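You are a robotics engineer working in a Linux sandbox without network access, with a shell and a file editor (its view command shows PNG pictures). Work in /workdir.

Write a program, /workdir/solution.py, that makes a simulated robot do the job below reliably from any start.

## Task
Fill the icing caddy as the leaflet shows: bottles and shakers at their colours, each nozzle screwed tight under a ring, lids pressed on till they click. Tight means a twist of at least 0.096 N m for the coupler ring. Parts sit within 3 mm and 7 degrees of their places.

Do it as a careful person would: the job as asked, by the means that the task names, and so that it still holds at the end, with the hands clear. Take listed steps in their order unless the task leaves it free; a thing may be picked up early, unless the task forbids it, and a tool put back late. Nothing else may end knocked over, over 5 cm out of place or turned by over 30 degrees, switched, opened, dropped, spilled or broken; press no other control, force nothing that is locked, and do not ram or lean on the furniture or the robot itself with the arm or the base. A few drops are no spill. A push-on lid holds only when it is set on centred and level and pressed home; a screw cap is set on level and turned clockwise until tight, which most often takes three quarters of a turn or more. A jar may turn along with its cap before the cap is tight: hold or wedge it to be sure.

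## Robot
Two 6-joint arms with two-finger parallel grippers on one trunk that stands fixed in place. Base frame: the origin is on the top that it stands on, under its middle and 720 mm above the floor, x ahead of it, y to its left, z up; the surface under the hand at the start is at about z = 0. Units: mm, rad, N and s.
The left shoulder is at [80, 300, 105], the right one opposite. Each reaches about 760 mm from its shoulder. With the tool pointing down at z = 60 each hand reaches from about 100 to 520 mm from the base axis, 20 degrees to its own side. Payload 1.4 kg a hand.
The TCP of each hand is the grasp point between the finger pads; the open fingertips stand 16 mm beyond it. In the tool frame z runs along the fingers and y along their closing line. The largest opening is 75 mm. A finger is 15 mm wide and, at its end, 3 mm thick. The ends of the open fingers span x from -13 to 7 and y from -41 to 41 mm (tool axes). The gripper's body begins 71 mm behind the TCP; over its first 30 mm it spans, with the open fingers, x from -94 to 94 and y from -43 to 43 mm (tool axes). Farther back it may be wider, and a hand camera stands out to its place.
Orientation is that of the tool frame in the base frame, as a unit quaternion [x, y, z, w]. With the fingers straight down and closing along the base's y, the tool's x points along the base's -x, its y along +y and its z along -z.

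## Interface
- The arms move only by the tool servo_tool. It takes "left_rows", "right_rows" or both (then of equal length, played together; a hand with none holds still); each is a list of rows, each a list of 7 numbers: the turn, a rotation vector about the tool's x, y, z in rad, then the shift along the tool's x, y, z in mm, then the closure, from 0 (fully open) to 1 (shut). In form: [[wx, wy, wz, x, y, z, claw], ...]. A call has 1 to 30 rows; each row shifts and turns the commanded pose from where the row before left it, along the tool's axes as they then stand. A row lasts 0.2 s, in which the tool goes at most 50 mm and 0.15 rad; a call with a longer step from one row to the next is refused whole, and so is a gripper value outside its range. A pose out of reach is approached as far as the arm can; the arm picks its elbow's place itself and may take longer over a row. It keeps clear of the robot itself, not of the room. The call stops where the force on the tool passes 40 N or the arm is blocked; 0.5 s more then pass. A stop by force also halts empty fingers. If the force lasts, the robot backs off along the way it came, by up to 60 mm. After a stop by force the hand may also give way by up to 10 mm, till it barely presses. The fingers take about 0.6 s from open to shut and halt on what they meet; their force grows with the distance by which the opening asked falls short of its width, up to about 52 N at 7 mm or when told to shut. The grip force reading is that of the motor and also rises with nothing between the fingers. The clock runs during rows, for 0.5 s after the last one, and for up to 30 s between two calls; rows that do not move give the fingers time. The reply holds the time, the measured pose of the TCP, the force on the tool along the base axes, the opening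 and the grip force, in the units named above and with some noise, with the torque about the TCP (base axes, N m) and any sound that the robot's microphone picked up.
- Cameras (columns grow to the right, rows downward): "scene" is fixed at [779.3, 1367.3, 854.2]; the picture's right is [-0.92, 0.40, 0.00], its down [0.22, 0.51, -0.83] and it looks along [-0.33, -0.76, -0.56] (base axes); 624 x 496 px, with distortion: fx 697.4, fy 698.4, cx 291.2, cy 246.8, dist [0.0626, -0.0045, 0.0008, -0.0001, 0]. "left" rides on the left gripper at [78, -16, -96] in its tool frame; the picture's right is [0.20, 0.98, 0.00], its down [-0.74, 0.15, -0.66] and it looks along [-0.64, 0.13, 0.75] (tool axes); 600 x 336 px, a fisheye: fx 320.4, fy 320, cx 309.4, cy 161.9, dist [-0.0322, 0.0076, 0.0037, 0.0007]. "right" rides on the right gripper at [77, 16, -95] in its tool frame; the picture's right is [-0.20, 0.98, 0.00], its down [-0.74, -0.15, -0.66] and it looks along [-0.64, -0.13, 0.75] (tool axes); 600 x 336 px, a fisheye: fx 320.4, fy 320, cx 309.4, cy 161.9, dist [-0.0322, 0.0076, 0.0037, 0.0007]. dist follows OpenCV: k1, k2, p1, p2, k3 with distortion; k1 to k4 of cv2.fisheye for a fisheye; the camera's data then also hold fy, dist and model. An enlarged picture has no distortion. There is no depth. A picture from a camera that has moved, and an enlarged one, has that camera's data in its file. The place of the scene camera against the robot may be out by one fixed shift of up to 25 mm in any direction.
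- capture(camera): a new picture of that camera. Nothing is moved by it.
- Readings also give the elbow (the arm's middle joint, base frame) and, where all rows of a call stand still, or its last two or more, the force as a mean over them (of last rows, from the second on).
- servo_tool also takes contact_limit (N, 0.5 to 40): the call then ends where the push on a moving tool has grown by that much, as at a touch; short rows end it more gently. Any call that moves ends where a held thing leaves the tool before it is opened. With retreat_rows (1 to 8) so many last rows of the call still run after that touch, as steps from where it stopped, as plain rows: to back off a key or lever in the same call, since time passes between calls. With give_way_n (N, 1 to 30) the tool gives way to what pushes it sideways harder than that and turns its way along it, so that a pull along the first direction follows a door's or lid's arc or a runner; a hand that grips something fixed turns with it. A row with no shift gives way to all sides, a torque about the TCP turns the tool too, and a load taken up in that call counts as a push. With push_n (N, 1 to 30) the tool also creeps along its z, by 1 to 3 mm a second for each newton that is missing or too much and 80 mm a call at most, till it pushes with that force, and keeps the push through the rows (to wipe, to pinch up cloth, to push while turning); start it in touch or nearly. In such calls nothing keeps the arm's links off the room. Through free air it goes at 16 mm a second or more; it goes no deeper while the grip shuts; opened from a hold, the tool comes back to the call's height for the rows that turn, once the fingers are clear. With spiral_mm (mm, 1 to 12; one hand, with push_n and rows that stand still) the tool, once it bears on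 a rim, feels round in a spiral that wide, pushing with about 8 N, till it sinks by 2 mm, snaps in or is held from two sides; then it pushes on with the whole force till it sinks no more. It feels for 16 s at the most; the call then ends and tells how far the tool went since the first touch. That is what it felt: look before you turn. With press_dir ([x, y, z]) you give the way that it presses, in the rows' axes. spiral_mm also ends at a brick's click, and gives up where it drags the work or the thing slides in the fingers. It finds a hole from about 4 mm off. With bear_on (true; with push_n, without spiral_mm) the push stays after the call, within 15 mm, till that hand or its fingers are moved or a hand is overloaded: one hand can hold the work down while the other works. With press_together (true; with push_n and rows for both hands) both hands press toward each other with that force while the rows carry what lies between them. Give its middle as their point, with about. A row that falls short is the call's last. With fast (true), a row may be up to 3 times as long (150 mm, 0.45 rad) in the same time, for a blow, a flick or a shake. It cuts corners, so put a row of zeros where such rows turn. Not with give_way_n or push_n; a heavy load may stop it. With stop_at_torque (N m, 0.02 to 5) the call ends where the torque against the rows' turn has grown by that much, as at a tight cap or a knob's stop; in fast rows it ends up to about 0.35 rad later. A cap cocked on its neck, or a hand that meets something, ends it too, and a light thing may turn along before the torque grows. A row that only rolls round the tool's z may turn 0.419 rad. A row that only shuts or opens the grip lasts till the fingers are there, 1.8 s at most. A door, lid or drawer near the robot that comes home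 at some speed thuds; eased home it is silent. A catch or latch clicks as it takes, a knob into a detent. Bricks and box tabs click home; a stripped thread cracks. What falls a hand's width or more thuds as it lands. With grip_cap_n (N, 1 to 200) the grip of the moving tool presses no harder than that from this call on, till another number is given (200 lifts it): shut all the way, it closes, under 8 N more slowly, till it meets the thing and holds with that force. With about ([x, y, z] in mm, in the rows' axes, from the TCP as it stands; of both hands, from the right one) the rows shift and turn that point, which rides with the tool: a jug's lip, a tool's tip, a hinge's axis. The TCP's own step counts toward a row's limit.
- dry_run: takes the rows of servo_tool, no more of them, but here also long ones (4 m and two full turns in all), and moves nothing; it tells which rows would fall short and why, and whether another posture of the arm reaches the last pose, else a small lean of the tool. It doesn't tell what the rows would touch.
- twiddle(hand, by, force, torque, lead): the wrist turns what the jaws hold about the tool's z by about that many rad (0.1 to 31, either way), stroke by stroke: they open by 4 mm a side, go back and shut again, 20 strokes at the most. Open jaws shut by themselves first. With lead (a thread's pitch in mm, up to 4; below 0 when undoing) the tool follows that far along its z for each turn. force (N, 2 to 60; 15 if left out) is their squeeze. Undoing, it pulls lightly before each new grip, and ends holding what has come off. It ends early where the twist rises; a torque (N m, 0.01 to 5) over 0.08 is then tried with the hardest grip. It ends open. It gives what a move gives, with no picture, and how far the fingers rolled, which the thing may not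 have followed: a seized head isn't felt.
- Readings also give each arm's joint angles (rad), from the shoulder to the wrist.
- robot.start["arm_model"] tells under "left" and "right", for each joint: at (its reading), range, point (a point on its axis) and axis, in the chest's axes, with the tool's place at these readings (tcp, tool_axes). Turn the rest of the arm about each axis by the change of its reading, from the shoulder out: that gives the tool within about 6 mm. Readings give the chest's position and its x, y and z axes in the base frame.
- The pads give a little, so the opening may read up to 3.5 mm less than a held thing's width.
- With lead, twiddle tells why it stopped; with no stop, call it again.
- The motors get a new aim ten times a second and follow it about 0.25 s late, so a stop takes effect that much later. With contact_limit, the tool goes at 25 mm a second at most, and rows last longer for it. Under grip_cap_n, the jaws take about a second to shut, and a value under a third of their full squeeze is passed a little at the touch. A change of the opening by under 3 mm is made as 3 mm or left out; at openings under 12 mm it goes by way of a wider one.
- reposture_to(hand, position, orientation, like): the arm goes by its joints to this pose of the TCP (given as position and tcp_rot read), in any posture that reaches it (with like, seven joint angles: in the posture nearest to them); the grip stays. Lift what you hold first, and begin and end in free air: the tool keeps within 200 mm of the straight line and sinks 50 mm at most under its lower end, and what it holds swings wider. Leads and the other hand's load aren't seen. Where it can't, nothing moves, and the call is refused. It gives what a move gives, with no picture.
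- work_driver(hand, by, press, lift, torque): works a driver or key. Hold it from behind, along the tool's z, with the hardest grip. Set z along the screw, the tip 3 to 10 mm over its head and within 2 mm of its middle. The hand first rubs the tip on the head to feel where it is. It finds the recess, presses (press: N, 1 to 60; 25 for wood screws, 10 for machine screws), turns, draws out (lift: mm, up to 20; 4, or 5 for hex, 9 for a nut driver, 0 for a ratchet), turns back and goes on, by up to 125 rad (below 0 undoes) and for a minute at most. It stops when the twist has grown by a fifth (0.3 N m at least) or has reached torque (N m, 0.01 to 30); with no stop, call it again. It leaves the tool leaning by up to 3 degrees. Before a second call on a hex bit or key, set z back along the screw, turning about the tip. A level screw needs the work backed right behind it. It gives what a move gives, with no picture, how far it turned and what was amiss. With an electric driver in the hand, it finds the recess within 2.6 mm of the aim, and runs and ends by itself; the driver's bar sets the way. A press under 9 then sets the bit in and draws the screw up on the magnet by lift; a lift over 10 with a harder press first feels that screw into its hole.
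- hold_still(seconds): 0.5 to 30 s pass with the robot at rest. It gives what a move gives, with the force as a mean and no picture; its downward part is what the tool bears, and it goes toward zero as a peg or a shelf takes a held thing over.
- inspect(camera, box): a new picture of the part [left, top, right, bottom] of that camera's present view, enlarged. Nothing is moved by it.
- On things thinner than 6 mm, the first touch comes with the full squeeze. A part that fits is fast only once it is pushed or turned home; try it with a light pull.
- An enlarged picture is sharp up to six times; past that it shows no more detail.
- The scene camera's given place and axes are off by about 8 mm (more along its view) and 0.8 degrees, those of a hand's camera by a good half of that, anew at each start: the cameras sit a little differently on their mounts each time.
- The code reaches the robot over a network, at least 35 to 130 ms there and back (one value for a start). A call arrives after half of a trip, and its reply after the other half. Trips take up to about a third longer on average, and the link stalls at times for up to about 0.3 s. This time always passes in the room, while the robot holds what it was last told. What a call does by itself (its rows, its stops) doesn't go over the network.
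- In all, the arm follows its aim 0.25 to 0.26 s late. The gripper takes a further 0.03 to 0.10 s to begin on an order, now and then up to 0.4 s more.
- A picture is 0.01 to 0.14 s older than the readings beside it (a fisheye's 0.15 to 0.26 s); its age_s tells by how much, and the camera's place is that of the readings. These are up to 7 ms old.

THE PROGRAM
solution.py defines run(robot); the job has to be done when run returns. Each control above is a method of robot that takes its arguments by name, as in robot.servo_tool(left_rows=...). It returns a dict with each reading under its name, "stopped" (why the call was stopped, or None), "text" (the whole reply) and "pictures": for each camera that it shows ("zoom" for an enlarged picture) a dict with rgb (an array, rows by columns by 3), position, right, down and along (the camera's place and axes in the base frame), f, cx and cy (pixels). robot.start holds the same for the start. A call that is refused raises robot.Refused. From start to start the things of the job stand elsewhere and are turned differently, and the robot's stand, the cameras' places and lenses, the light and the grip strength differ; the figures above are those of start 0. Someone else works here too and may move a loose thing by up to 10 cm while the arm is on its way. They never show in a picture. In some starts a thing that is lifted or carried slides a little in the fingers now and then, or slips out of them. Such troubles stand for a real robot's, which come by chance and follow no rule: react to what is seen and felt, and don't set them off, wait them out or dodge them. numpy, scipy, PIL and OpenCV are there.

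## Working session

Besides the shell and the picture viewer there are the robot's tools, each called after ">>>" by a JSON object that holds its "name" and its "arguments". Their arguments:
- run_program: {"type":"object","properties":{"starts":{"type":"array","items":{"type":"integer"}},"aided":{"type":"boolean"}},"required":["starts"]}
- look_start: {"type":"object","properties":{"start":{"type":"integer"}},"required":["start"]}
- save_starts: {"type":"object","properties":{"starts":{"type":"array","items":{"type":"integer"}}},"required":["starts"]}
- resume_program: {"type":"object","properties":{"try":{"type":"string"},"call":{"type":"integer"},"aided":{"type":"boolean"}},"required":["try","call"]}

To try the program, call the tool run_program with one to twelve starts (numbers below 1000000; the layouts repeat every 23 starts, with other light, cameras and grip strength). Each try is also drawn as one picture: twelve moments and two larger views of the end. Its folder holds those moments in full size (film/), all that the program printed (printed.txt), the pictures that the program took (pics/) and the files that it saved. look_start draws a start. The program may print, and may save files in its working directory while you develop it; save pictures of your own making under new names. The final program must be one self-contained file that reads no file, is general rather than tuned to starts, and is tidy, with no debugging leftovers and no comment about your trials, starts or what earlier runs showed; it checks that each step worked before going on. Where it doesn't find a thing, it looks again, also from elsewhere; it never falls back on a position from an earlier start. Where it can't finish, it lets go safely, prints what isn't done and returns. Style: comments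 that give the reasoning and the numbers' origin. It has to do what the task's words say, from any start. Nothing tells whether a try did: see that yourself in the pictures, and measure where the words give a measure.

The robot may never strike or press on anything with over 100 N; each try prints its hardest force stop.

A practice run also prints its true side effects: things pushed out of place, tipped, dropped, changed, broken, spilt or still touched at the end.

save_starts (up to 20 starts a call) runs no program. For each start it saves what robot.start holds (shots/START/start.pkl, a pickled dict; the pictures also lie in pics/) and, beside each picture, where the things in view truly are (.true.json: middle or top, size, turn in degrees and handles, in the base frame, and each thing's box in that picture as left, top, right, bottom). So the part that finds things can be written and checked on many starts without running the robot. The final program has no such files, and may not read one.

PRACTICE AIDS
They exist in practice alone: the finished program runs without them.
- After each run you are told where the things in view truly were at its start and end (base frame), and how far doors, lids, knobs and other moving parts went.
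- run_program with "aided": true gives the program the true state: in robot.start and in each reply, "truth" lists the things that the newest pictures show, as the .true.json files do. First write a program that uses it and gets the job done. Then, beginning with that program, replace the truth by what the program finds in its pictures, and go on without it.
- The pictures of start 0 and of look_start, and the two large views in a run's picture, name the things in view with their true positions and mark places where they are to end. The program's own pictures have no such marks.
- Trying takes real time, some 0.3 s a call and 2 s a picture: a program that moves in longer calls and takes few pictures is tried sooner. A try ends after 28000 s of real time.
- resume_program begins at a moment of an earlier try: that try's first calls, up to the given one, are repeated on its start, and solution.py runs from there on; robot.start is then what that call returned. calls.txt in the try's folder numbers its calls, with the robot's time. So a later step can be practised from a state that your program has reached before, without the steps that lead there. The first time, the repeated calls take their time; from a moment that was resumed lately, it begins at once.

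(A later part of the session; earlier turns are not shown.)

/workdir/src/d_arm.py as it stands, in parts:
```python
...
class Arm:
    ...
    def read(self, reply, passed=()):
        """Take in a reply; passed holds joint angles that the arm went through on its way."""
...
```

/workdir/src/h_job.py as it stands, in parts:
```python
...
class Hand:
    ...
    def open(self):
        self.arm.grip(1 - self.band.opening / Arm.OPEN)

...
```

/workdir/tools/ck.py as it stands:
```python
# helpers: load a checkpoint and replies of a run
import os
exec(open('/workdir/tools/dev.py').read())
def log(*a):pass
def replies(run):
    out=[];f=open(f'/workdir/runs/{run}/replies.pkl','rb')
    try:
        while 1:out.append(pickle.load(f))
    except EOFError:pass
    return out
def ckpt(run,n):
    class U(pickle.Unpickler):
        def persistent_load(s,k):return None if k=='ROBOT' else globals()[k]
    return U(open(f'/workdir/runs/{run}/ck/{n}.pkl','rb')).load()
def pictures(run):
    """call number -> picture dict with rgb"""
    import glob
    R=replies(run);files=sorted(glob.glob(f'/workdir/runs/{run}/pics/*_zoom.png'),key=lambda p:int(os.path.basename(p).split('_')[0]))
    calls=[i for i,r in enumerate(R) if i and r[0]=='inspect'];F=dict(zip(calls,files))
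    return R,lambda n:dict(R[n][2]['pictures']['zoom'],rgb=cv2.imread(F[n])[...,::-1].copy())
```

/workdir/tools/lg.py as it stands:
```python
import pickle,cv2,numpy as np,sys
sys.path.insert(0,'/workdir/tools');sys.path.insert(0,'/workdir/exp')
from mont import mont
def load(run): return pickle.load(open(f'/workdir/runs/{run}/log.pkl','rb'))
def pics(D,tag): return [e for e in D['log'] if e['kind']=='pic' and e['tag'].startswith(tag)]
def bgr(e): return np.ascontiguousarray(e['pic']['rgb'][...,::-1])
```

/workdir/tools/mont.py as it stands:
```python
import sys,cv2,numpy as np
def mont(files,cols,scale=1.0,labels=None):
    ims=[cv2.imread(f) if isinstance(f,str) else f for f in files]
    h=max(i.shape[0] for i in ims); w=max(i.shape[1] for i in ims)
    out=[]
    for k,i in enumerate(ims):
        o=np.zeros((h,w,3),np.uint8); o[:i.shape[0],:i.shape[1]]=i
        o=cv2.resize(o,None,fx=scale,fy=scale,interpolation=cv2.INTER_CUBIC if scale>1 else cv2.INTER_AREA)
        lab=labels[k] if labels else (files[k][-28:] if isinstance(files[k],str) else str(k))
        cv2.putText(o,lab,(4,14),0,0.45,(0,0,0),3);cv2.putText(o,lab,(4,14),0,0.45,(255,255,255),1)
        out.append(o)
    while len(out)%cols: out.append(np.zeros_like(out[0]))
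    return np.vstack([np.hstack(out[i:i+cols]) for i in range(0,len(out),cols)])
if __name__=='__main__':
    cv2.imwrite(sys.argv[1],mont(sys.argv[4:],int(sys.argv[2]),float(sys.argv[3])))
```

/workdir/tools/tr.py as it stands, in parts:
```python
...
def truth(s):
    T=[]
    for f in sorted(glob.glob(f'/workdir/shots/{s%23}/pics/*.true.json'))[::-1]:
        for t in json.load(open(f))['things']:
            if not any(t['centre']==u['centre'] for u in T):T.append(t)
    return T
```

View /workdir/v/a.png

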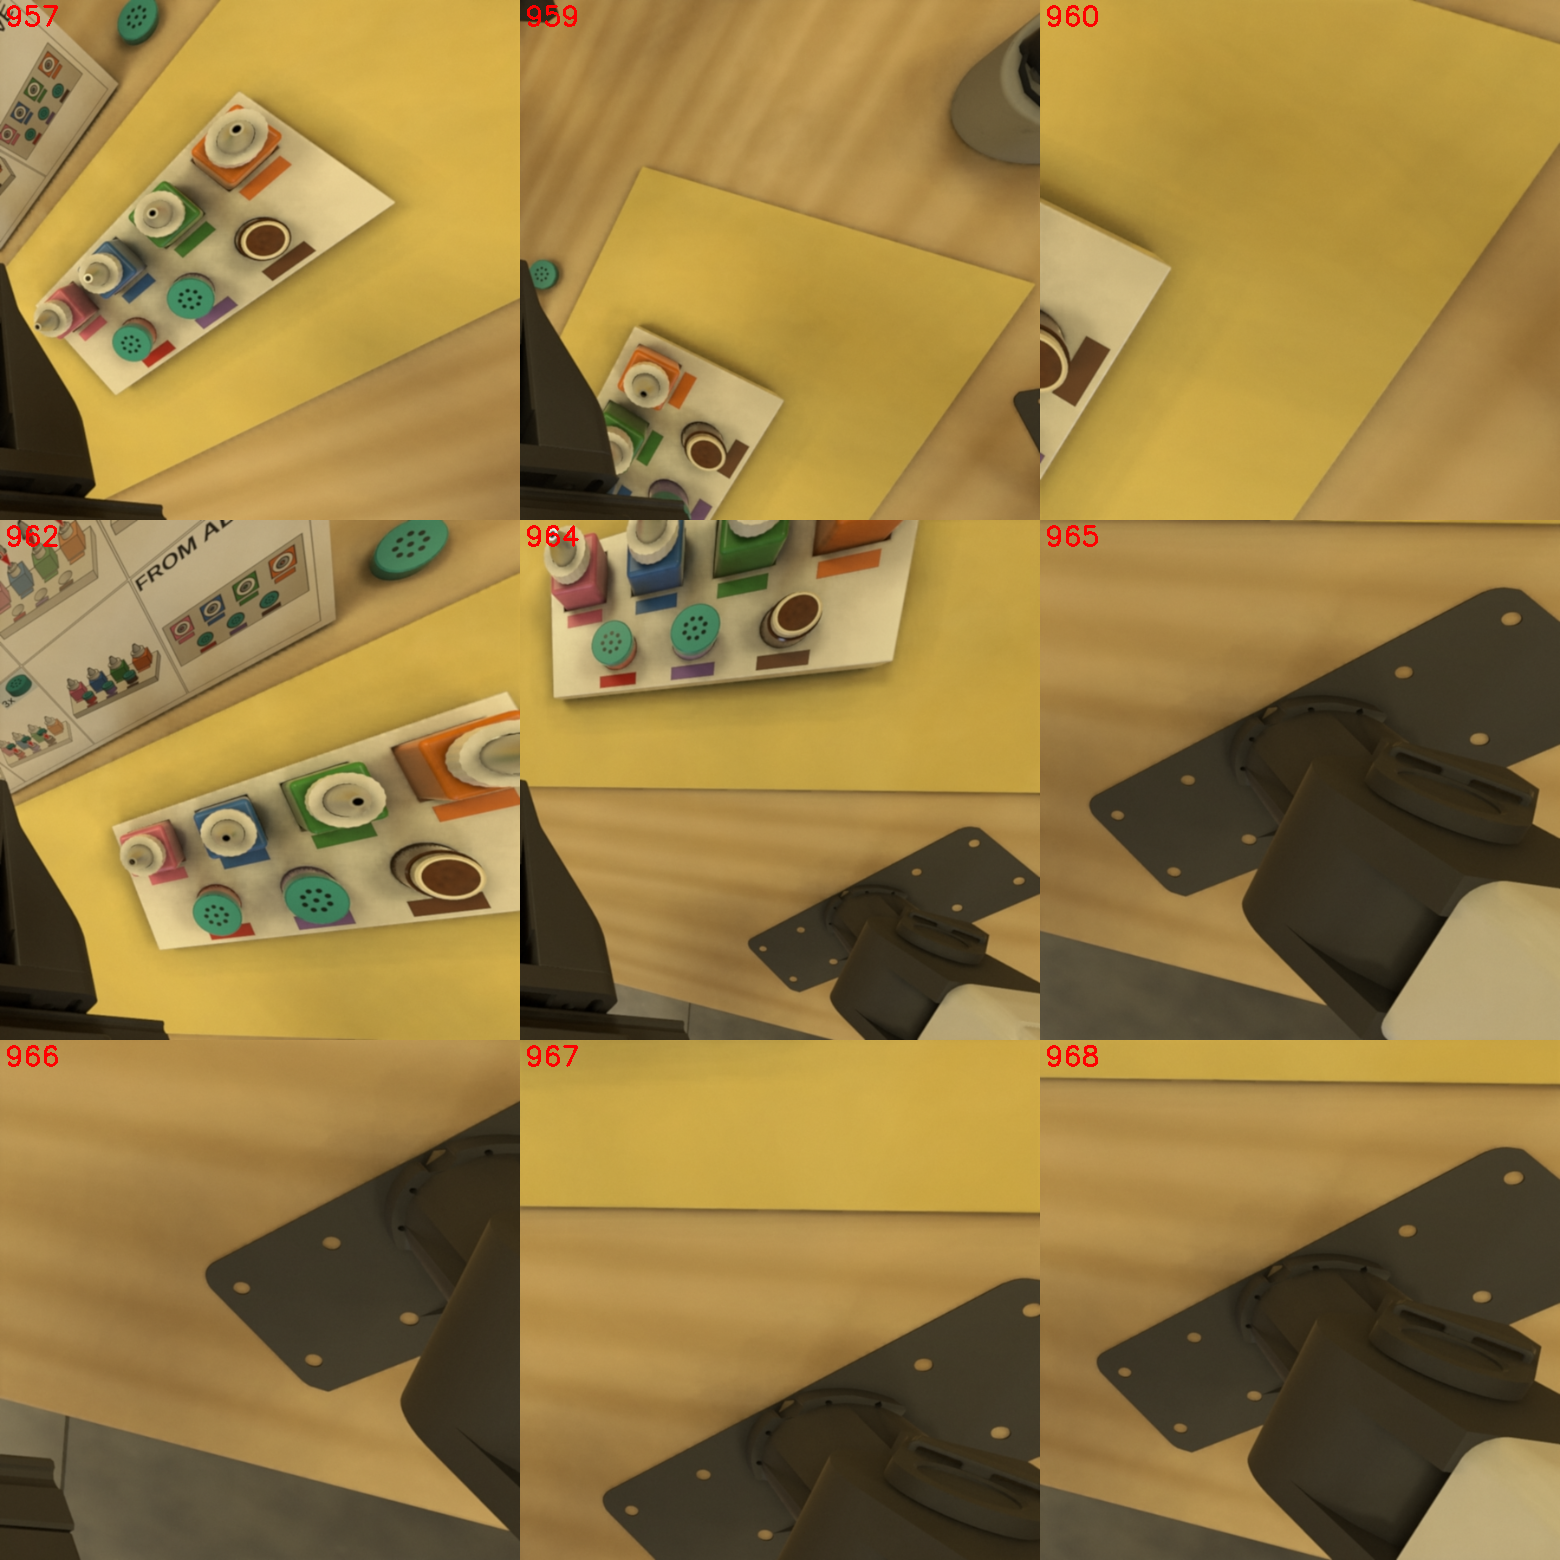

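```bash
cd /workdir && cat > exp/s2.py <<'E'
exec(open('/workdir/tools/ck.py').read())
import collections
names=collections.Counter()
for s in range(23):
    T=truth(s)
    for t in T:names[t['name']]+=1
print(names)
print([t for t in truth(4) if 'addy' in t['name'] or 'leaf' in t['name'] or 'mat' in t['name']])
E
python3 exp/s2.py; cat tools/dev.py; cat src/b_shapes.py | sed -n 95,221p
```

```text
Counter({'coupler ring': 92, 'icing bottle': 91, 'icing nozzle': 91, 'sprinkle shaker': 69, 'shaker lid': 25})
[]
import sys,glob,time,pickle,types
sys.path.insert(0,'/workdir/tools')
from lg import *
from tr import truth
for f in sorted(glob.glob('/workdir/src/*.py')):exec(compile(open(f).read(),f,'exec'))
np.set_printoptions(precision=2,suppress=True,linewidth=200)
def paint(v):return np.ascontiguousarray(v.rgb[...,::-1]).clip(0,255).astype(np.uint8)
def dots(o,u,col=(255,0,255),r=8):
    for p in u:
        if abs(p).max()<5000: cv2.circle(o,(int(p[0]*8),int(p[1]*8)),r,col,-1,cv2.LINE_AA,3)
    return o
SH={'icing bottle':BOTTLE,'icing nozzle':NOZZLE,'coupler ring':RING,'sprinkle shaker':SHAKER,'shaker lid':LID}
        self.core = np.array([width, width, shoulder]) / 2 - rounding
        self.radius, self.height = norm(self.core[:2]) + rounding, neck.height
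        self.skin = np.vstack([neck.skin] + [rectangle(UP * z, (width / 2,) * 2, 4)[0]
                                             for z in np.linspace(0, shoulder, 4)])

    def distance(self, points):
        return np.minimum(box_distance(points - self.middle, self.core) - self.rounding,
                          self.neck.distance(points))

    def edges(self, eye):
        edges = [self.neck.edges(eye)]
        for axis, *signs in itertools.product(range(3), (-1, 1), (-1, 1)):
            way, quadrant = np.eye(3)[axis], np.insert(signs, axis, 0)
            middle = self.middle + quadrant * self.core
            out = unit(np.cross(way, eye - middle))
            out *= np.sign(out @ quadrant)
            if (out * quadrant).min() >= 0:  # the sight grazes this rounded edge
                middle = middle + self.rounding * out
                edges.append(line(middle - way * self.core, middle + way * self.core, 3))
        return joined(edges)


def rectangle(centre, half, pitch):
    corners = np.add(centre, np.array([[1, 1, 0], [-1, 1, 0], [-1, -1, 0], [1, -1, 0]]) * [*half, 0])
    return joined([line(a, b, pitch) for a, b in zip(corners, np.roll(corners, -1, 0))])


class Board(Solid):
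    """A flat slab of which the upper face's border shows."""

    def __init__(self, length, width, height):
        self.half = np.array([length, width, height]) / 2
        self.radius, self.height = norm(self.half[:2]), height
        self.border = rectangle(UP * height, self.half[:2], 7)

    def distance(self, points):
        return box_distance(points - UP * self.half, self.half)

    def outline(self, eye):
        return self.border


class Caddy(Board):
    """The block with a row of square pockets and a row of round ones, each above its label."""

    def __init__(self):
        super().__init__(260.0, 132.0, 28.0)
        self.floor, self.square, self.round = 6.0, 21.0, 17.0  # the pockets' floor and half widths
        self.squares = np.array([[x, 34, self.height] for x in (-96, -32, 32, 96)])
        self.rounds = np.array([[x, -30, self.height] for x in (-64, 0, 64)])
        self.labels = np.vstack([self.squares - [0, 30.5, 0], self.rounds - [0, 26.4, 0]])
        self.border = joined([self.border]
                             + [rectangle(p, (self.square,) * 2, 5) for p in self.squares]
                             + [circle(self.round, p, 22) for p in self.rounds]
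                             + [rectangle(p, (17.15, 5.55), 4) for p in self.labels])

    def distance(self, points):
        plan = points[..., None, :2]
        wall = np.minimum(np.abs(plan - self.squares[:, :2]).max(-1).min(-1) - self.square,
                          norm(plan - self.rounds[:, :2]).min(-1) - self.round)
        return np.maximum(super().distance(points), -np.maximum(wall, self.floor - points[..., 2]))


class Gripper(Solid):
    """The gripper in the tool's frame, as measured in the cameras' pictures."""

    TIP, FRONT = 16.0, 6.9  # the fingertips' z; the x of the fingers' straight side
    radius, height = 95.0, -90.0  # a ball round fingers and body, as for the other shapes
    # Corners of a finger, with y counted outward from the opening, and the edges that show.
    CORNERS = np.array([[6.77, 2.55, 16], [6.92, 7.25, -11.24], [6.6, 24.94, -53],
                        [-5.82, -0.18, 16], [-53.76, 2.24, -39], [6.23, 0.07, 16]])
    EDGES = ((0, 1), (1, 2), (3, 4), (5, 3))

    def __init__(self, opening):
        self.opening = opening

    @staticmethod
    def thickness(z):
        return np.interp(z, [-53, -11.2, 16], [25, 7.25, 2.55])

    @staticmethod
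    def back(z):
        return np.interp(z, [-52, -40, 16], [-88, -65, -5.8])

    def distance(self, points):
        x, y, z = np.moveaxis(points, -1, 0)
        y = np.abs(y) - self.opening / 2
        finger = np.max([-y, y - self.thickness(z), x - self.FRONT, 0.75 * (self.back(z) - x),
                         z - self.TIP, -75 - z], 0)
        return np.minimum(finger, box_distance(points - [-41, 0, -85], [50, 44, 16]))

    def outline(self, eye):
        edges = []
        for side, (i, j) in itertools.product((-1, 1), self.EDGES):
            a, b = (self.CORNERS[[i, j]] + [0, self.opening / 2, 0]) * [1, side, 1]
            edges.append(line(a + 0.08 * (b - a), b - 0.12 * (b - a), 2.5))
        return joined(edges)

    def balls(self, camera):
        """Balls (x, y, z, radius) that stand for the hand; the fingers are a skin of points."""
        balls = []
        for z in (16, 11, 5, -2, -11, -20, -30, -40, -51):
            across = np.linspace(self.back(z), self.FRONT, int(2 - self.back(z) / 6.5))
            skin = [(x, self.thickness(z)) for x in across] + [(x, 0) for x in across[[0, -1]]]
            balls += [(x, side * (y + self.opening / 2), z, 0) for x, y in skin for side in (-1, 1)]
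        balls += itertools.product(np.linspace(-80, -2, 5), (-32, -11, 11, 32), [-81], [13])
        balls += [(-44, 0, z, 31) for z in (-110, -135)]  # the roll motor
        lens = camera + [10, 0, -3]
        balls += [(*p, 7) for p in np.linspace([-16, 0, -118], lens, 8)] + [(*lens, 16)]
        return np.array(balls, float)


# The parts, with their sizes as measured in close pictures (their outer sizes are round numbers).
BOTTLE = Bottle(40, 62, 3.7, Turned(
    [(0, 62), (12.3, 62), (12.3, 77.5), (7.9, 77.5), (7.9, 84.5), (6.35, 86), (0, 86)],
    creases=[1], marks=[(5, (0, 0, 86))]))
NOZZLE = Turned([(0, 0), (11.87, 0), (11.87, 1.7), (9.77, 1.7), (9.77, 11), (3.63, 32), (0, 32)],
                creases=[1, 2, 3, 5], marks=[(2.32, (0, 0, 32))])
RING = Turned([(13, 0), (17.05, 0), (17.05, 15), (10.45, 15), (10.45, 11), (13, 11)],
              creases=[1, 2, 3])
SHAKER = Turned([(0, 0), (14.9, 0), (16, 1.1), (16, 42.7), (14.9, 43.8), (14, 43.8), (14, 49.6),
                 (11.6, 52), (0, 52)], creases=[5], marks=[(11.6, (0, 0, 52))])
LID = Turned([(0, 0), (17.25, 0), (17.25, 11.6), (15.85, 13), (0, 13)], creases=[1],
             marks=[(1.65, UP * 13 + 7.2 * (k > 0) * heading(k * np.pi / 4)) for k in range(9)])
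CADDY = Caddy()
MAT = Board(780, 300, 6)
PLATE = Board(72, 200, 14)  # under an arm's column
```

```bash
cd /workdir && ls shots/0/pics; python3 tools/mont.py v/a.png 4 0.75 $(for s in 0 1 2 3 4 5 6 7 8 9 10 11; do echo shots/$s/pics/000_scene.png; done); python3 tools/mont.py v/b.png 4 0.75 $(for s in 12 13 14 15 16 17 18 19 20 21 22 23; do echo shots/$s/pics/000_scene.png; done)
```

```text
000_left.json
000_left.png
000_left.true.json
000_right.json
000_right.png
000_right.true.json
000_scene.json
000_scene.png
000_scene.true.json
```

View /workdir/v/a.png

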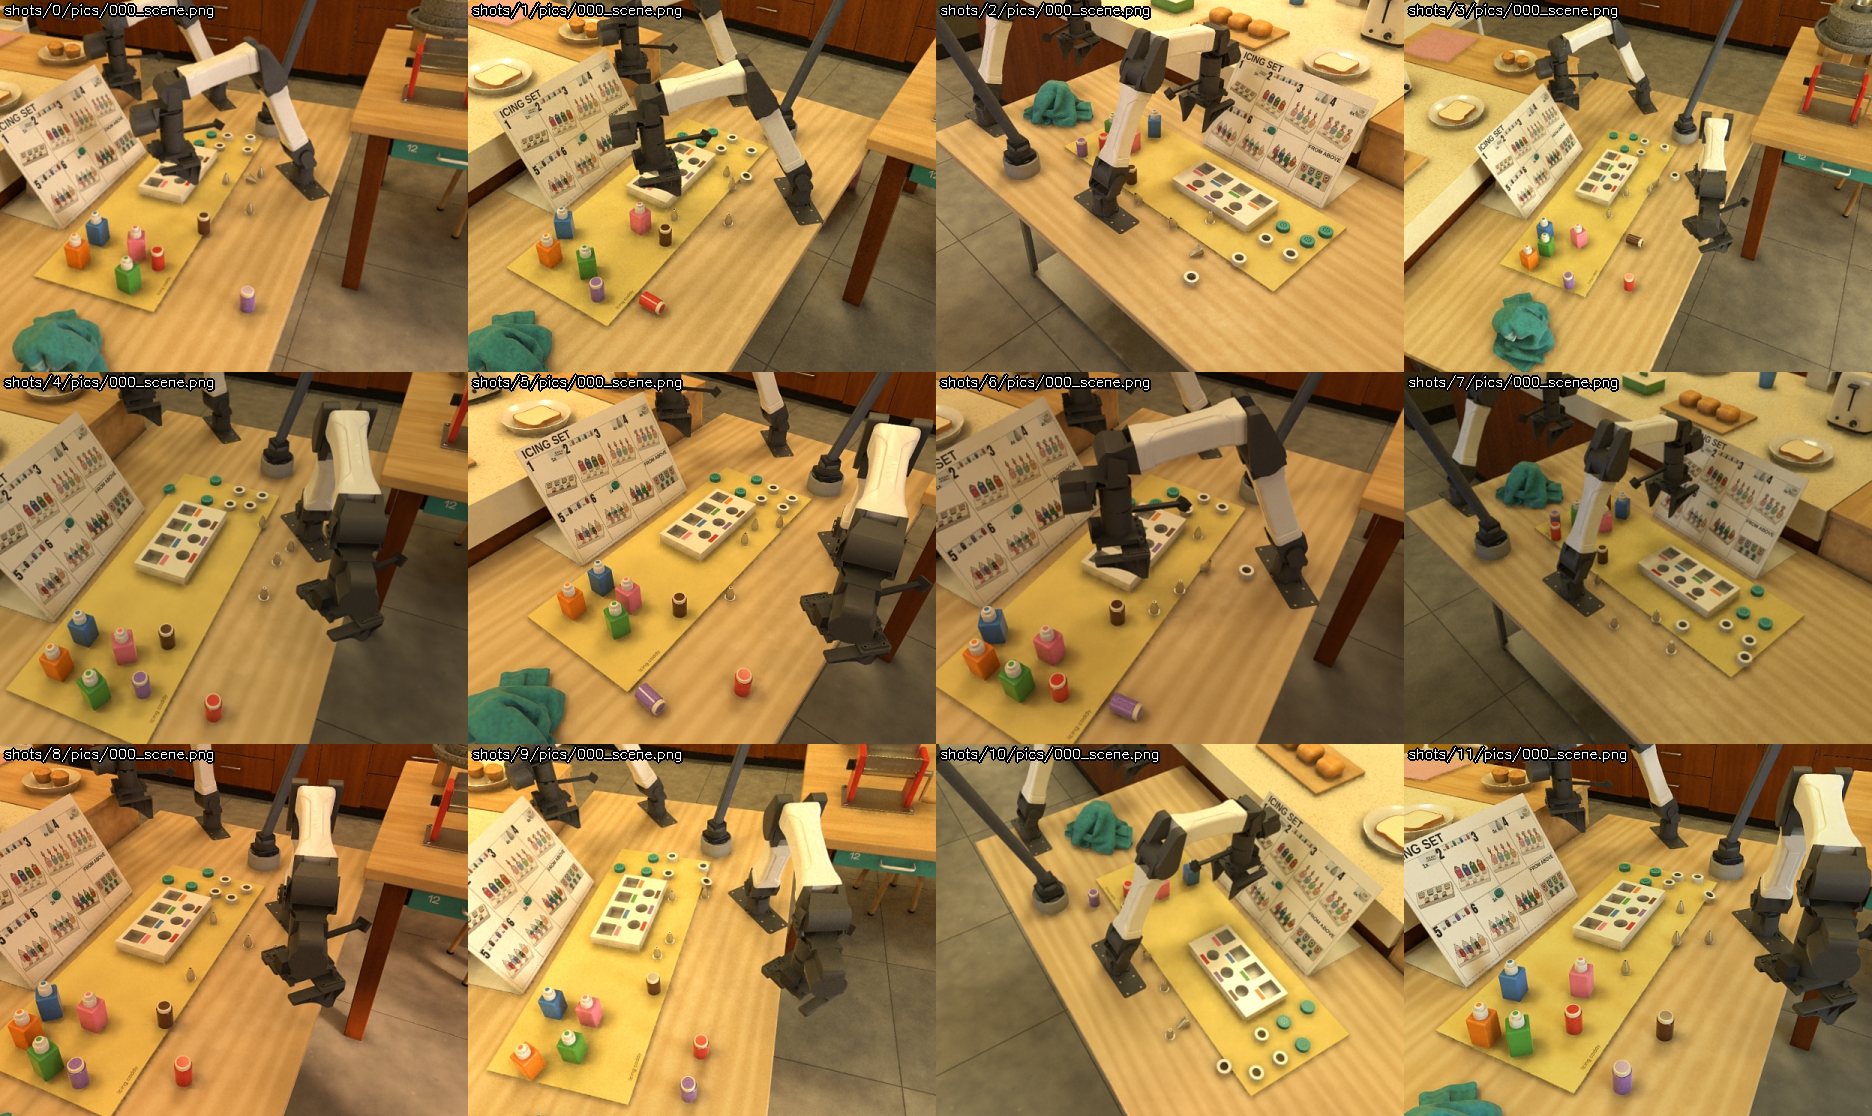

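View /workdir/v/b.png

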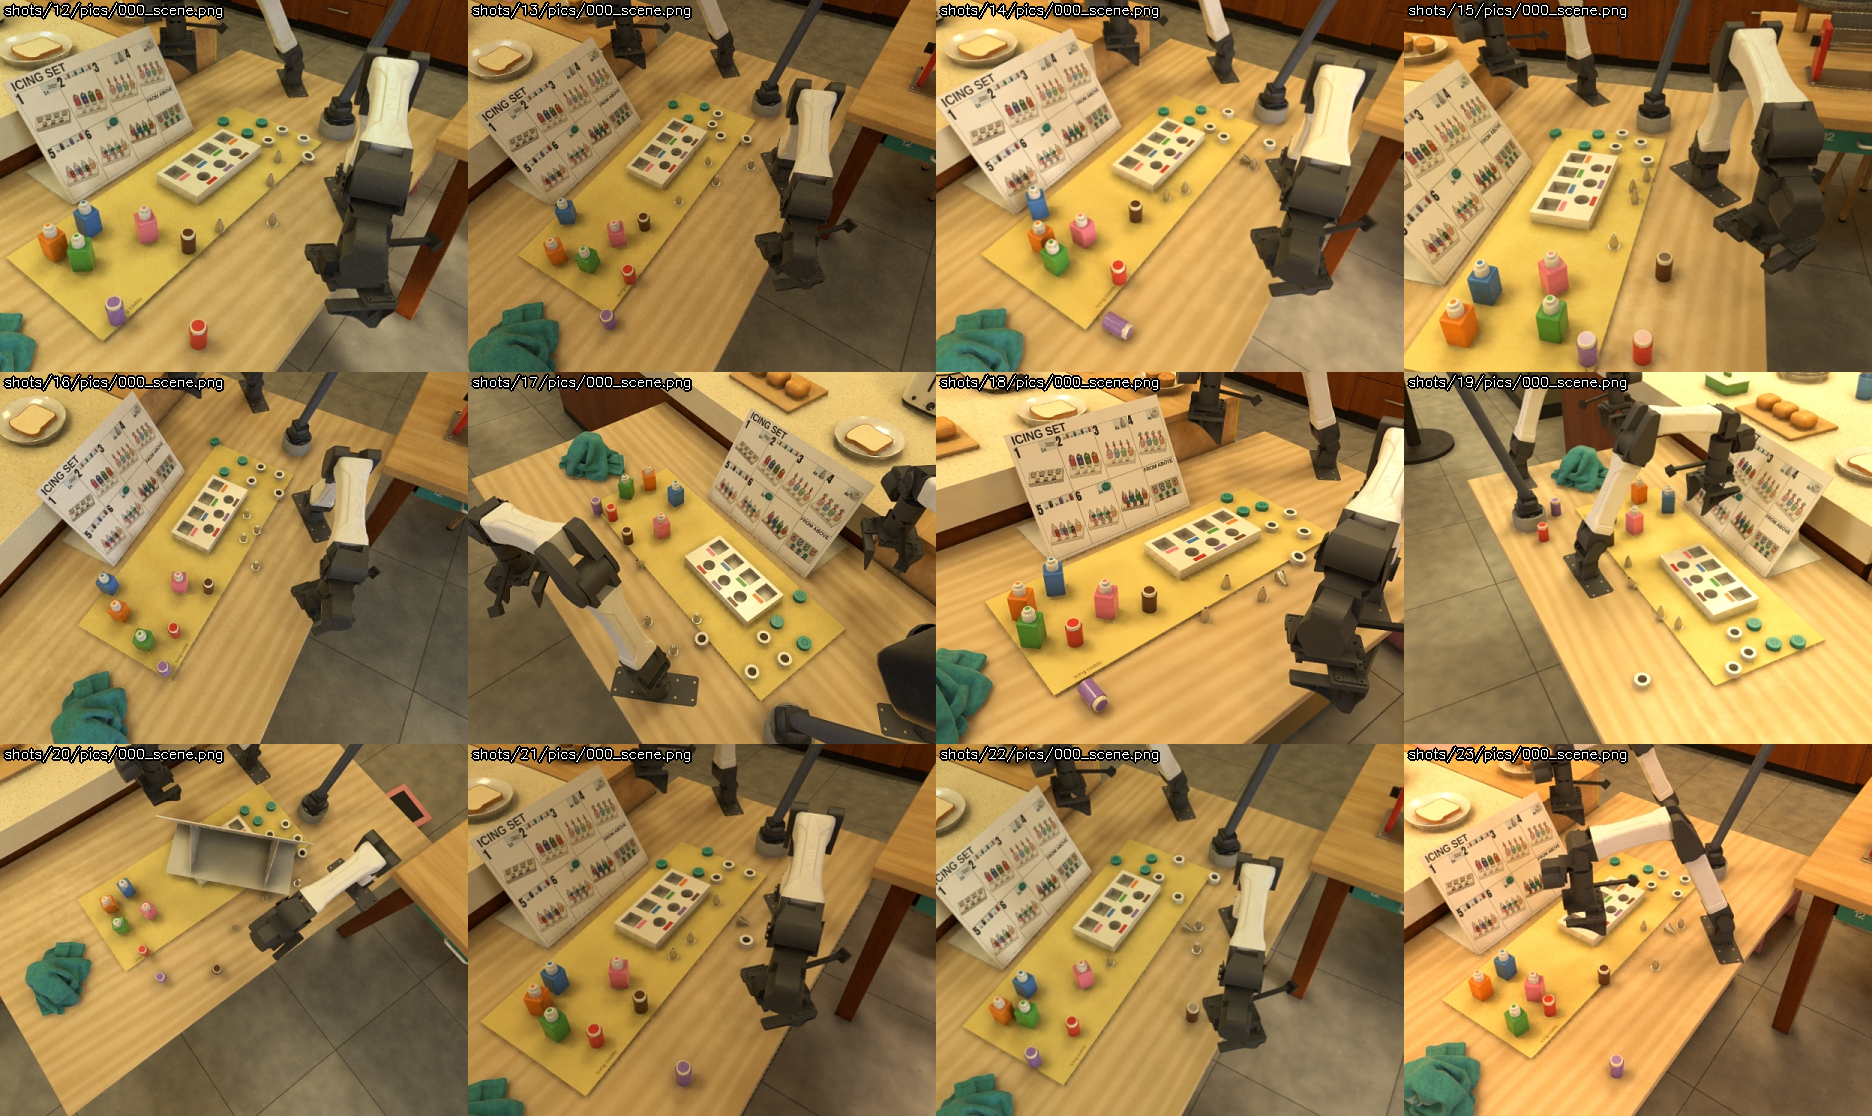

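```bash
cd /workdir && cat tools/lg.py | head -30; cat src/a_geometry.py | sed -n 1,100p; sed -n 1,40p src/b_shapes.py
```

```text
import pickle,cv2,numpy as np,sys
sys.path.insert(0,'/workdir/tools');sys.path.insert(0,'/workdir/exp')
from mont import mont
def load(run): return pickle.load(open(f'/workdir/runs/{run}/log.pkl','rb'))
def pics(D,tag): return [e for e in D['log'] if e['kind']=='pic' and e['tag'].startswith(tag)]
def bgr(e): return np.ascontiguousarray(e['pic']['rgb'][...,::-1])
import contextlib
import itertools

import cv2
import numpy as np
from scipy.ndimage import gaussian_filter1d, minimum_filter
from scipy.optimize import linear_sum_assignment
from scipy.spatial.transform import Rotation

cv2.setNumThreads(1)  # the pictures are small, and the room's clock runs on processor time

# ---------------------------------------------------------------------------------------------
# Geometry. A pose is a 4 x 4 matrix; lengths are in mm and angles in rad. A "step" is a small
# change of a pose: a rotation vector about the pose's own origin, then a shift (parent's axes).
# ---------------------------------------------------------------------------------------------
DEG = np.pi / 180
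UP = np.array([0.0, 0.0, 1.0])


def dot(a, b):
    return np.einsum("...i,...i->...", a, b)


def norm(v):
    return np.sqrt(dot(v, v))


def unit(v):
    v = np.asarray(v, float)
    return v / np.maximum(norm(v), 1e-12)[..., None]


def wrap(angle, period=2 * np.pi):
    return (angle + period / 2) % period - period / 2


def bearing(v):
    return np.arctan2(v[1], v[0])


def heading(angle):
    return np.array([np.cos(angle), np.sin(angle), 0.0])


def rotation(vector):
    return cv2.Rodrigues(np.asarray(vector, float))[0]


def about(axis, angle):
    """Rotation about coordinate axis 0, 1 or 2; the angle may be an array."""
    c, s = np.cos(angle), np.sin(angle)
    i, j = (axis + 1) % 3, (axis + 2) % 3
    R = np.zeros(np.shape(angle) + (3, 3))
    R[..., axis, axis] = 1
    R[..., i, i], R[..., i, j], R[..., j, i], R[..., j, j] = c, -s, s, c
    return R


def turn_onto(a, b):
    """The least rotation that takes the unit vector a onto b."""
    axis = np.cross(a, b)
    if norm(axis) < 1e-9:
        axis = np.cross(a, [0.6, 0.8, 0.0] if abs(a[2]) > 0.5 else UP)
    return rotation(unit(axis) * np.arctan2(norm(np.cross(a, b)), a @ b))


def pose(R=np.eye(3), p=(0.0, 0.0, 0.0)):
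    R, p = np.asarray(R), np.asarray(p)
    T = np.zeros(np.broadcast_shapes(R.shape[:-2], p.shape[:-1]) + (4, 4))
    T[..., :3, :3], T[..., :3, 3], T[..., 3, 3] = R, p, 1
    return T


def inverse(T):
    return pose(T[:3, :3].T, -T[:3, :3].T @ T[:3, 3])


def apply(T, points):
    """Points moved by a pose, or by each of an array of poses."""
    shift = T[:3, 3] if T.ndim == 2 else T[..., None, :3, 3]
    return np.asarray(points, float) @ np.swapaxes(T[..., :3, :3], -1, -2) + shift


def shifted(T, shift):
    T = T.copy()
    T[..., :3, 3] += shift
    return T


def stepped(T, step):
    return pose(rotation(step[:3]) @ T[:3, :3], T[:3, 3] + step[3:])


def step_between(A, B):
    turn = Rotation.from_matrix(B[:3, :3] @ A[:3, :3].T).as_rotvec()
    return np.r_[turn, B[:3, 3] - A[:3, 3]]


def lean(T):
    """Angle between a pose's z axis and the vertical."""
# ---------------------------------------------------------------------------------------------
# Shapes. Each has its foot at the origin and gives its signed distance, and its outline as seen
# from an eye (points with tangents).
# ---------------------------------------------------------------------------------------------
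def line(a, b, pitch=2.0):
    a, b = np.asarray(a, float), np.asarray(b, float)
    count = max(1, round(norm(b - a) / pitch))
    along = (np.arange(count)[:, None] + 0.5) / count
    return a + along * (b - a), np.tile(unit(b - a), (count, 1))


def circle(radius, centre, count):
    a = np.arange(count) * 2 * np.pi / count
    out = np.c_[np.cos(a), np.sin(a), 0 * a]
    return centre + radius * out, np.cross(UP, out)


def joined(edges):
    return tuple(np.concatenate(part) for part in zip(*edges))


class Solid:
    @property
    def size(self):
        """The radius of a ball round the shape's middle that holds it."""
        return np.hypot(self.radius, self.height / 2)

    def outline(self, eye):
        """The edges that the body does not hide itself."""
        points, tangents = self.edges(eye)
        way = np.geomspace(1, self.height + self.radius, 20)[:, None]
        sight = points[:, None] + unit(eye - points)[:, None] * way
        free = self.distance(sight).min(1) > -0.25
        return points[free], tangents[free]


class Turned(Solid):
    """A body of revolution. The profile (r, z) runs outward along the foot, up, and inward.

    Rims show where they stand against the background; those named as creases show all round,
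```

```bash
cd /workdir && cat src/d_arm.py; sed -n 100,140p src/a_geometry.py
```

```text
# ---------------------------------------------------------------------------------------------
# The arm: its links, and moves that allow for the friction of its joints
# ---------------------------------------------------------------------------------------------
def tool_pose(reply, side):
    return pose(Rotation.from_quat(reply[side + "_tcp_rot"]).as_matrix(), reply[side + "_position"])


class Chain:
    """An arm's links, as robot.start["arm_model"] gives them. Joints: swing, shoulder, elbow,
    wrist pitch, wrist yaw and roll, counted alike on both arms. Arrays of poses are taken too."""

    SHOULDER, UPPER, FORE, WRIST = 20.0, 264.03, 252.22, 74.02
    CROOK = 0.24  # the forearm's line lies off the elbow's zero by this angle
    TCP = np.array([44.0, 0.0, 166.28])  # from the wrist's centre, so off the roll axis
    LOW = np.array([-2.5, -1.535, CROOK + 0.2, -1.535, -1.535, -2.059])
    HIGH = np.array([2.5, 2.059, 3.054, 1.535, 1.535, 2.059])

    def __init__(self, side):
        self.base = np.array([60.0, 300.0 if side == "left" else -300.0, 105.0])
        self.tilt = np.eye(3)  # of the whole arm

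    def links(self, q):
        """The shoulder, the elbow, the wrist's two joints, and the tool's pose."""
        q = np.moveaxis(q, -1, 0)
        swing, pitch = self.tilt @ about(2, q[0]), q[1] + q[2] + q[3]
        points = [self.base + self.SHOULDER * swing[..., 0]]
        for length, angle in ((self.UPPER, q[1]), (self.FORE, q[1] + q[2] - self.CROOK),
                              (self.WRIST, pitch)):
            points.append(points[-1] + length * (swing @ about(1, angle))[..., 2])
        R = swing @ about(1, pitch) @ about(0, q[4]) @ about(2, q[5])
        return *points, pose(R, points[-1] + R @ self.TCP)

    def tool(self, q):
        return self.links(q)[-1]

    def joints(self, T):
        """The joint angles of a tool pose; not a number where it lies too far off."""
        wrist = (T[..., :3, 3] - T[..., :3, :3] @ self.TCP - self.base) @ self.tilt
        swing = np.arctan2(wrist[..., 1], wrist[..., 0])
        M = about(2, -swing) @ self.tilt.T @ T[..., :3, :3]
        pitch = np.arctan2(M[..., 0, 2], M[..., 2, 2]) % (2 * np.pi)
        out = norm(wrist[..., :2]) - self.SHOULDER - self.WRIST * np.sin(pitch)
        shoulder, elbow = self.fold(out, wrist[..., 2] - self.WRIST * np.cos(pitch))
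        return np.stack([swing, shoulder, elbow, pitch - shoulder - elbow,
                         -np.arcsin(np.clip(M[..., 1, 2], -1, 1)),
                         np.arctan2(M[..., 1, 0], M[..., 1, 1])], -1)

    def fold(self, out, up):
        """The shoulder's and elbow's angles that bring the forearm's end so far from the shoulder."""
        cosine = (out ** 2 + up ** 2 - self.UPPER ** 2 - self.FORE ** 2) / (2 * self.UPPER * self.FORE)
        bend = np.arccos(np.where(np.abs(cosine) < 1, cosine, np.nan))
        offset = np.arctan2(self.FORE * np.sin(bend), self.UPPER + self.FORE * np.cos(bend))
        return np.arctan2(out, up) - offset, bend + self.CROOK

    def raised(self, q, lift, outward):
        """Postures with the wrist moved up and outward. The hand keeps its pitch while it can."""
        swing, shoulder, elbow, pitch, yaw, roll = np.moveaxis(q, -1, 0)
        fore, pitch = shoulder + elbow - self.CROOK, shoulder + elbow + pitch
        up = self.UPPER * np.cos(shoulder) + self.FORE * np.cos(fore) + lift
        out = self.UPPER * np.sin(shoulder) + self.FORE * np.sin(fore) + outward
        farthest = np.sqrt(np.maximum((self.UPPER + self.FORE - 0.5) ** 2 - up ** 2, 0))
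        shoulder, elbow = self.fold(np.minimum(out, farthest), up)
        pitch = np.minimum(pitch - shoulder - elbow, np.maximum(q[..., 3], self.HIGH[3] - 0.04))
        return np.stack(np.broadcast_arrays(swing, shoulder, elbow, pitch, yaw, roll), -1)

    def leeway(self, q):
        """The least angle from a joint to its stop; negative where there is no such posture."""
        return np.nan_to_num(np.minimum(q - self.LOW, self.HIGH - q).min(-1), nan=-1.0)

    def axes(self, q):
        """Each joint's axis, and a point on it."""
        shoulder, elbow, pitch, yaw, T = self.links(q)
        across = self.tilt @ heading(q[0] + np.pi / 2)
        axes = [self.tilt @ UP, across, across, across, np.cross(across, unit(yaw - pitch)), T[:3, 2]]
        return np.array(axes), np.array([self.base, shoulder, elbow, pitch, yaw, yaw])

    def motion(self, q):
        """The tool's step for a turn of each joint, as columns."""
        axes, points = self.axes(q)
        return np.r_[axes.T, np.cross(axes, self.tool(q)[:3, 3] - points).T]

    def load(self, q):
        """Gravity's torque (N m) on each joint, from a rough guess at the links' masses."""
        axes, points = self.axes(q)
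        masses = ((1, 1.5, points[1:3].mean(0)), (2, 1.0, points[2:4].mean(0)), (3, 0.9, points[4]),
                  (5, 0.5, apply(self.tool(q), [-40, 0, -95])))
        return sum((np.arange(6) <= last) * (np.cross(at - points, -9.81e-3 * kg * UP) * axes).sum(1)
                   for last, kg, at in masses)


class Arm:
    """Moves an arm so that its readings come to the joint angles asked.

    Friction holds a joint until the command leads it by a lag of 10 to 20 mrad, which is 4 to
    8 mm at the tool. So the command is led by that lag, the way that the joint is to move. The
    lag, and an offset that is alike both ways, are learnt from where each move ends.
    """

    OPEN = 75.0
    STRIDE, TURN = 48.0, 0.145  # just under the most that a row may shift and turn
    BACKLASH = np.array([0.3, 0.3, 0.3, 0.5, 0.5, 1.2]) * DEG  # travel that takes up the play
    STIFFNESS = np.array([80, 80, 80, 10, 10, 10])  # N m per rad, from the force readings

    def __init__(self, robot, side):
        self.robot, self.side, self.chain = robot, side, Chain(side)
        self.closure, self.play, self.on_move = 0.0, np.zeros(6), None
        self.lag, self.offset = np.array([7, 14, 17, 19, 15, 15]) * 1e-3, np.zeros(6)
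        self.q, self.clicks = None, 0
        self.read(robot.start)
        self.command, self.adrift = self.tool, False

    def read(self, reply, passed=()):
        """Take in a reply; passed holds joint angles that the arm went through on its way."""
        self.reply = reply
        self.clicks += any(sound in str(reply.get("heard")) for sound in ("snap", "click"))
        self.opening = reply[self.side + "_opening"]
        self.tool = tool_pose(reply, self.side)
        q, play = self.chain.joints(self.tool), self.play
        steps = np.diff([q if self.q is None else self.q, *passed, q], axis=0)
        for step in steps:
            self.play = np.clip(self.play + 2 * step / self.BACKLASH, -1, 1)
        self.q = q
        if self.on_move:
            self.on_move(np.abs(steps).sum(), np.abs(self.play - play))

    def row(self, step, closure):
        """A step of the command, in the tool's own axes."""
        back = self.command[:3, :3].T
        return np.r_[back @ step[:3], back @ step[3:], closure].tolist()

    def clear_of_itself(self, q, opening):
        """Whether the robot lets the arm take this posture so near its own body."""
        row = self.row(step_between(self.command, self.chain.tool(q)), 1 - opening / self.OPEN)
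        return "no clear posture" not in self.robot.dry_run(**{self.side + "_rows": [row]})["text"]

    def send(self, commands, passed=(), **options):
        """Command these joint angles row by row. False if the robot stopped short."""
        rows = []
        if self.adrift:
            self.take_over()
        for T in self.chain.tool(np.clip(commands, self.chain.LOW + 0.004, self.chain.HIGH - 0.004)):
            step = step_between(self.command, T)
            count = int(max(norm(step[3:]) / self.STRIDE, norm(step[:3]) / self.TURN)) + 1
            for _ in range(count):
                rows.append(self.row(step / count, self.closure))
                self.command = stepped(self.command, step / count)
        for i in range(0, len(rows), 30):
            reply = self.robot.servo_tool(**{self.side + "_rows": rows[i:i + 30]}, **options)
            if reply["stopped"]:
                break
        self.read(reply, () if reply["stopped"] else passed)
        self.adrift |= bool(reply["stopped"])
        return not reply["stopped"]

    def take_over(self):
        """Rows count from the robot's last command. Once the robot has moved by itself that is
        not known, so it is set anew, to where the tool stands."""
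        self.command = self.tool
        with contextlib.suppress(self.robot.Refused):
            self.read(self.robot.reposture_to(
                hand=self.side, position=self.tool[:3, 3].tolist(),
                orientation=Rotation.from_matrix(self.tool[:3, :3]).as_quat().tolist(),
                like=self.reply[self.side + "_joint angles"]))
            self.adrift = False

    def timed(self, path, pace):
        """Joint angles a row apart along a path, easing in and out; pace is a share of full speed."""
        path = np.concatenate([np.linspace(a, b, 6, endpoint=False) for a, b in zip(path, path[1:])]
                              + [path[-1:]])
        T = self.chain.tool(path)
        turns = Rotation.from_matrix(T[1:, :3, :3] @ T[:-1, :3, :3].transpose(0, 2, 1)).magnitude()
        rows = np.maximum(norm(np.diff(T[:, :3, 3], axis=0)) / self.STRIDE, turns / self.TURN)
        rows = np.r_[0, np.cumsum(rows + 1e-9)] / (0.92 * pace)
        k = np.arange(int(rows[-1]) + 3)
        speed = np.minimum(np.minimum((k + 1) / 2, (k[::-1] + 0.5) / 3), 1)
        at = np.cumsum(speed) / speed.sum() * rows[-1]
        return np.stack([np.interp(at, rows, joint) for joint in path.T], 1)

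    def follow(self, *legs, learn=True, **options):
        """Go along legs, each a path of joint angles and a pace, with a halt after each."""
        here, rows = self.q, []
        for path, pace in legs:
            rows.append(self.timed(np.vstack([here, path]), pace))
            here = rows[-1][-1]
        ways = []
        for start, leg in zip([self.q] + [leg[-1] for leg in rows], rows):
            # A joint that has next to no way to go is left in the middle of its friction.
            ways.append(np.sign(np.diff(np.vstack([start, leg]), axis=0))
                        * (np.ptp(np.vstack([start, leg]), axis=0) > 1e-3))
        rows, ways = np.vstack(rows), np.vstack(ways)
        commands = rows + self.offset + self.lag * ways
        # The soft arm sways on for about a second, and for two with its elbow nearly straight.
        rest = [commands[-1]] * (8 if here[2] < 0.9 else 3)
        arrived = self.send(np.vstack([commands, *rest]), rows[:-1], **options)
        miss = step_between(self.tool, self.chain.tool(here))
        if arrived and learn and (norm(miss[3:]) > 25 or norm(miss[:3]) > 0.12):  # twice friction's lag
            arrived, self.adrift = False, True
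        if arrived and learn:
            short = np.clip(here - self.q, -0.02, 0.02) * np.abs(ways[-1])
            self.offset += 0.4 * short
            self.lag = np.clip(self.lag + 0.15 * short * ways[-1], 0.002, 0.03)
        return arrived

    def push(self, force):
        """Command each joint as far past where it stands as it takes to exert this force (N)."""
        turn = self.chain.motion(self.q)[3:].T @ force / 1000 / self.STIFFNESS
        return self.send([self.q + self.offset + turn] * 3)

    def grip(self, closure, **options):
        self.closure = closure
        row = {self.side + "_rows": [[0.0] * 6 + [float(closure)]]}
        self.read(self.robot.servo_tool(**row, **options))
    """Angle between a pose's z axis and the vertical."""
    return np.arccos(np.clip(T[2, 2], -1, 1))


def righted(T):
    return pose(turn_onto(T[:3, 2], UP) @ T[:3, :3], T[:3, 3])


def spread(tilt=0.0, spin=0.0, across=0.0, height=0.0):
    """Covariance of a step from its standard deviations, in degrees and mm."""
    return np.diag(np.square([tilt * DEG, tilt * DEG, spin * DEG, across, across, height]))


def in_axes(covariance, R):
    """A step's covariance after its axes have been turned by R."""
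    B = np.kron(np.eye(2), R)
    return B @ covariance @ B.T


def box_distance(points, half):
    d = np.abs(points) - half
    return norm(np.maximum(d, 0)) + np.minimum(d.max(-1), 0)


def segment_distance(points, a, b):
    t = np.clip(dot(points - a, b - a) / dot(b - a, b - a), 0, 1)
    return norm(points - a - t[..., None] * (b - a))


def polygon_distance(points, corners):
    """Signed distance of plane points from a polygon, negative inside."""
    distance = np.full(points.shape[:-1], np.inf)
    inside = np.zeros(points.shape[:-1], bool)
    x, y = points[..., 0], points[..., 1]
    for a, b in zip(corners, np.roll(corners, -1, 0)):
        distance = np.minimum(distance, segment_distance(points, a, b))
        if a[1] != b[1]:
            crossing = a[0] + (y - a[1]) * (b[0] - a[0]) / (b[1] - a[1])
            inside ^= ((a[1] > y) != (b[1] > y)) & (x < crossing)
    return np.where(inside, -distance, distance)
```

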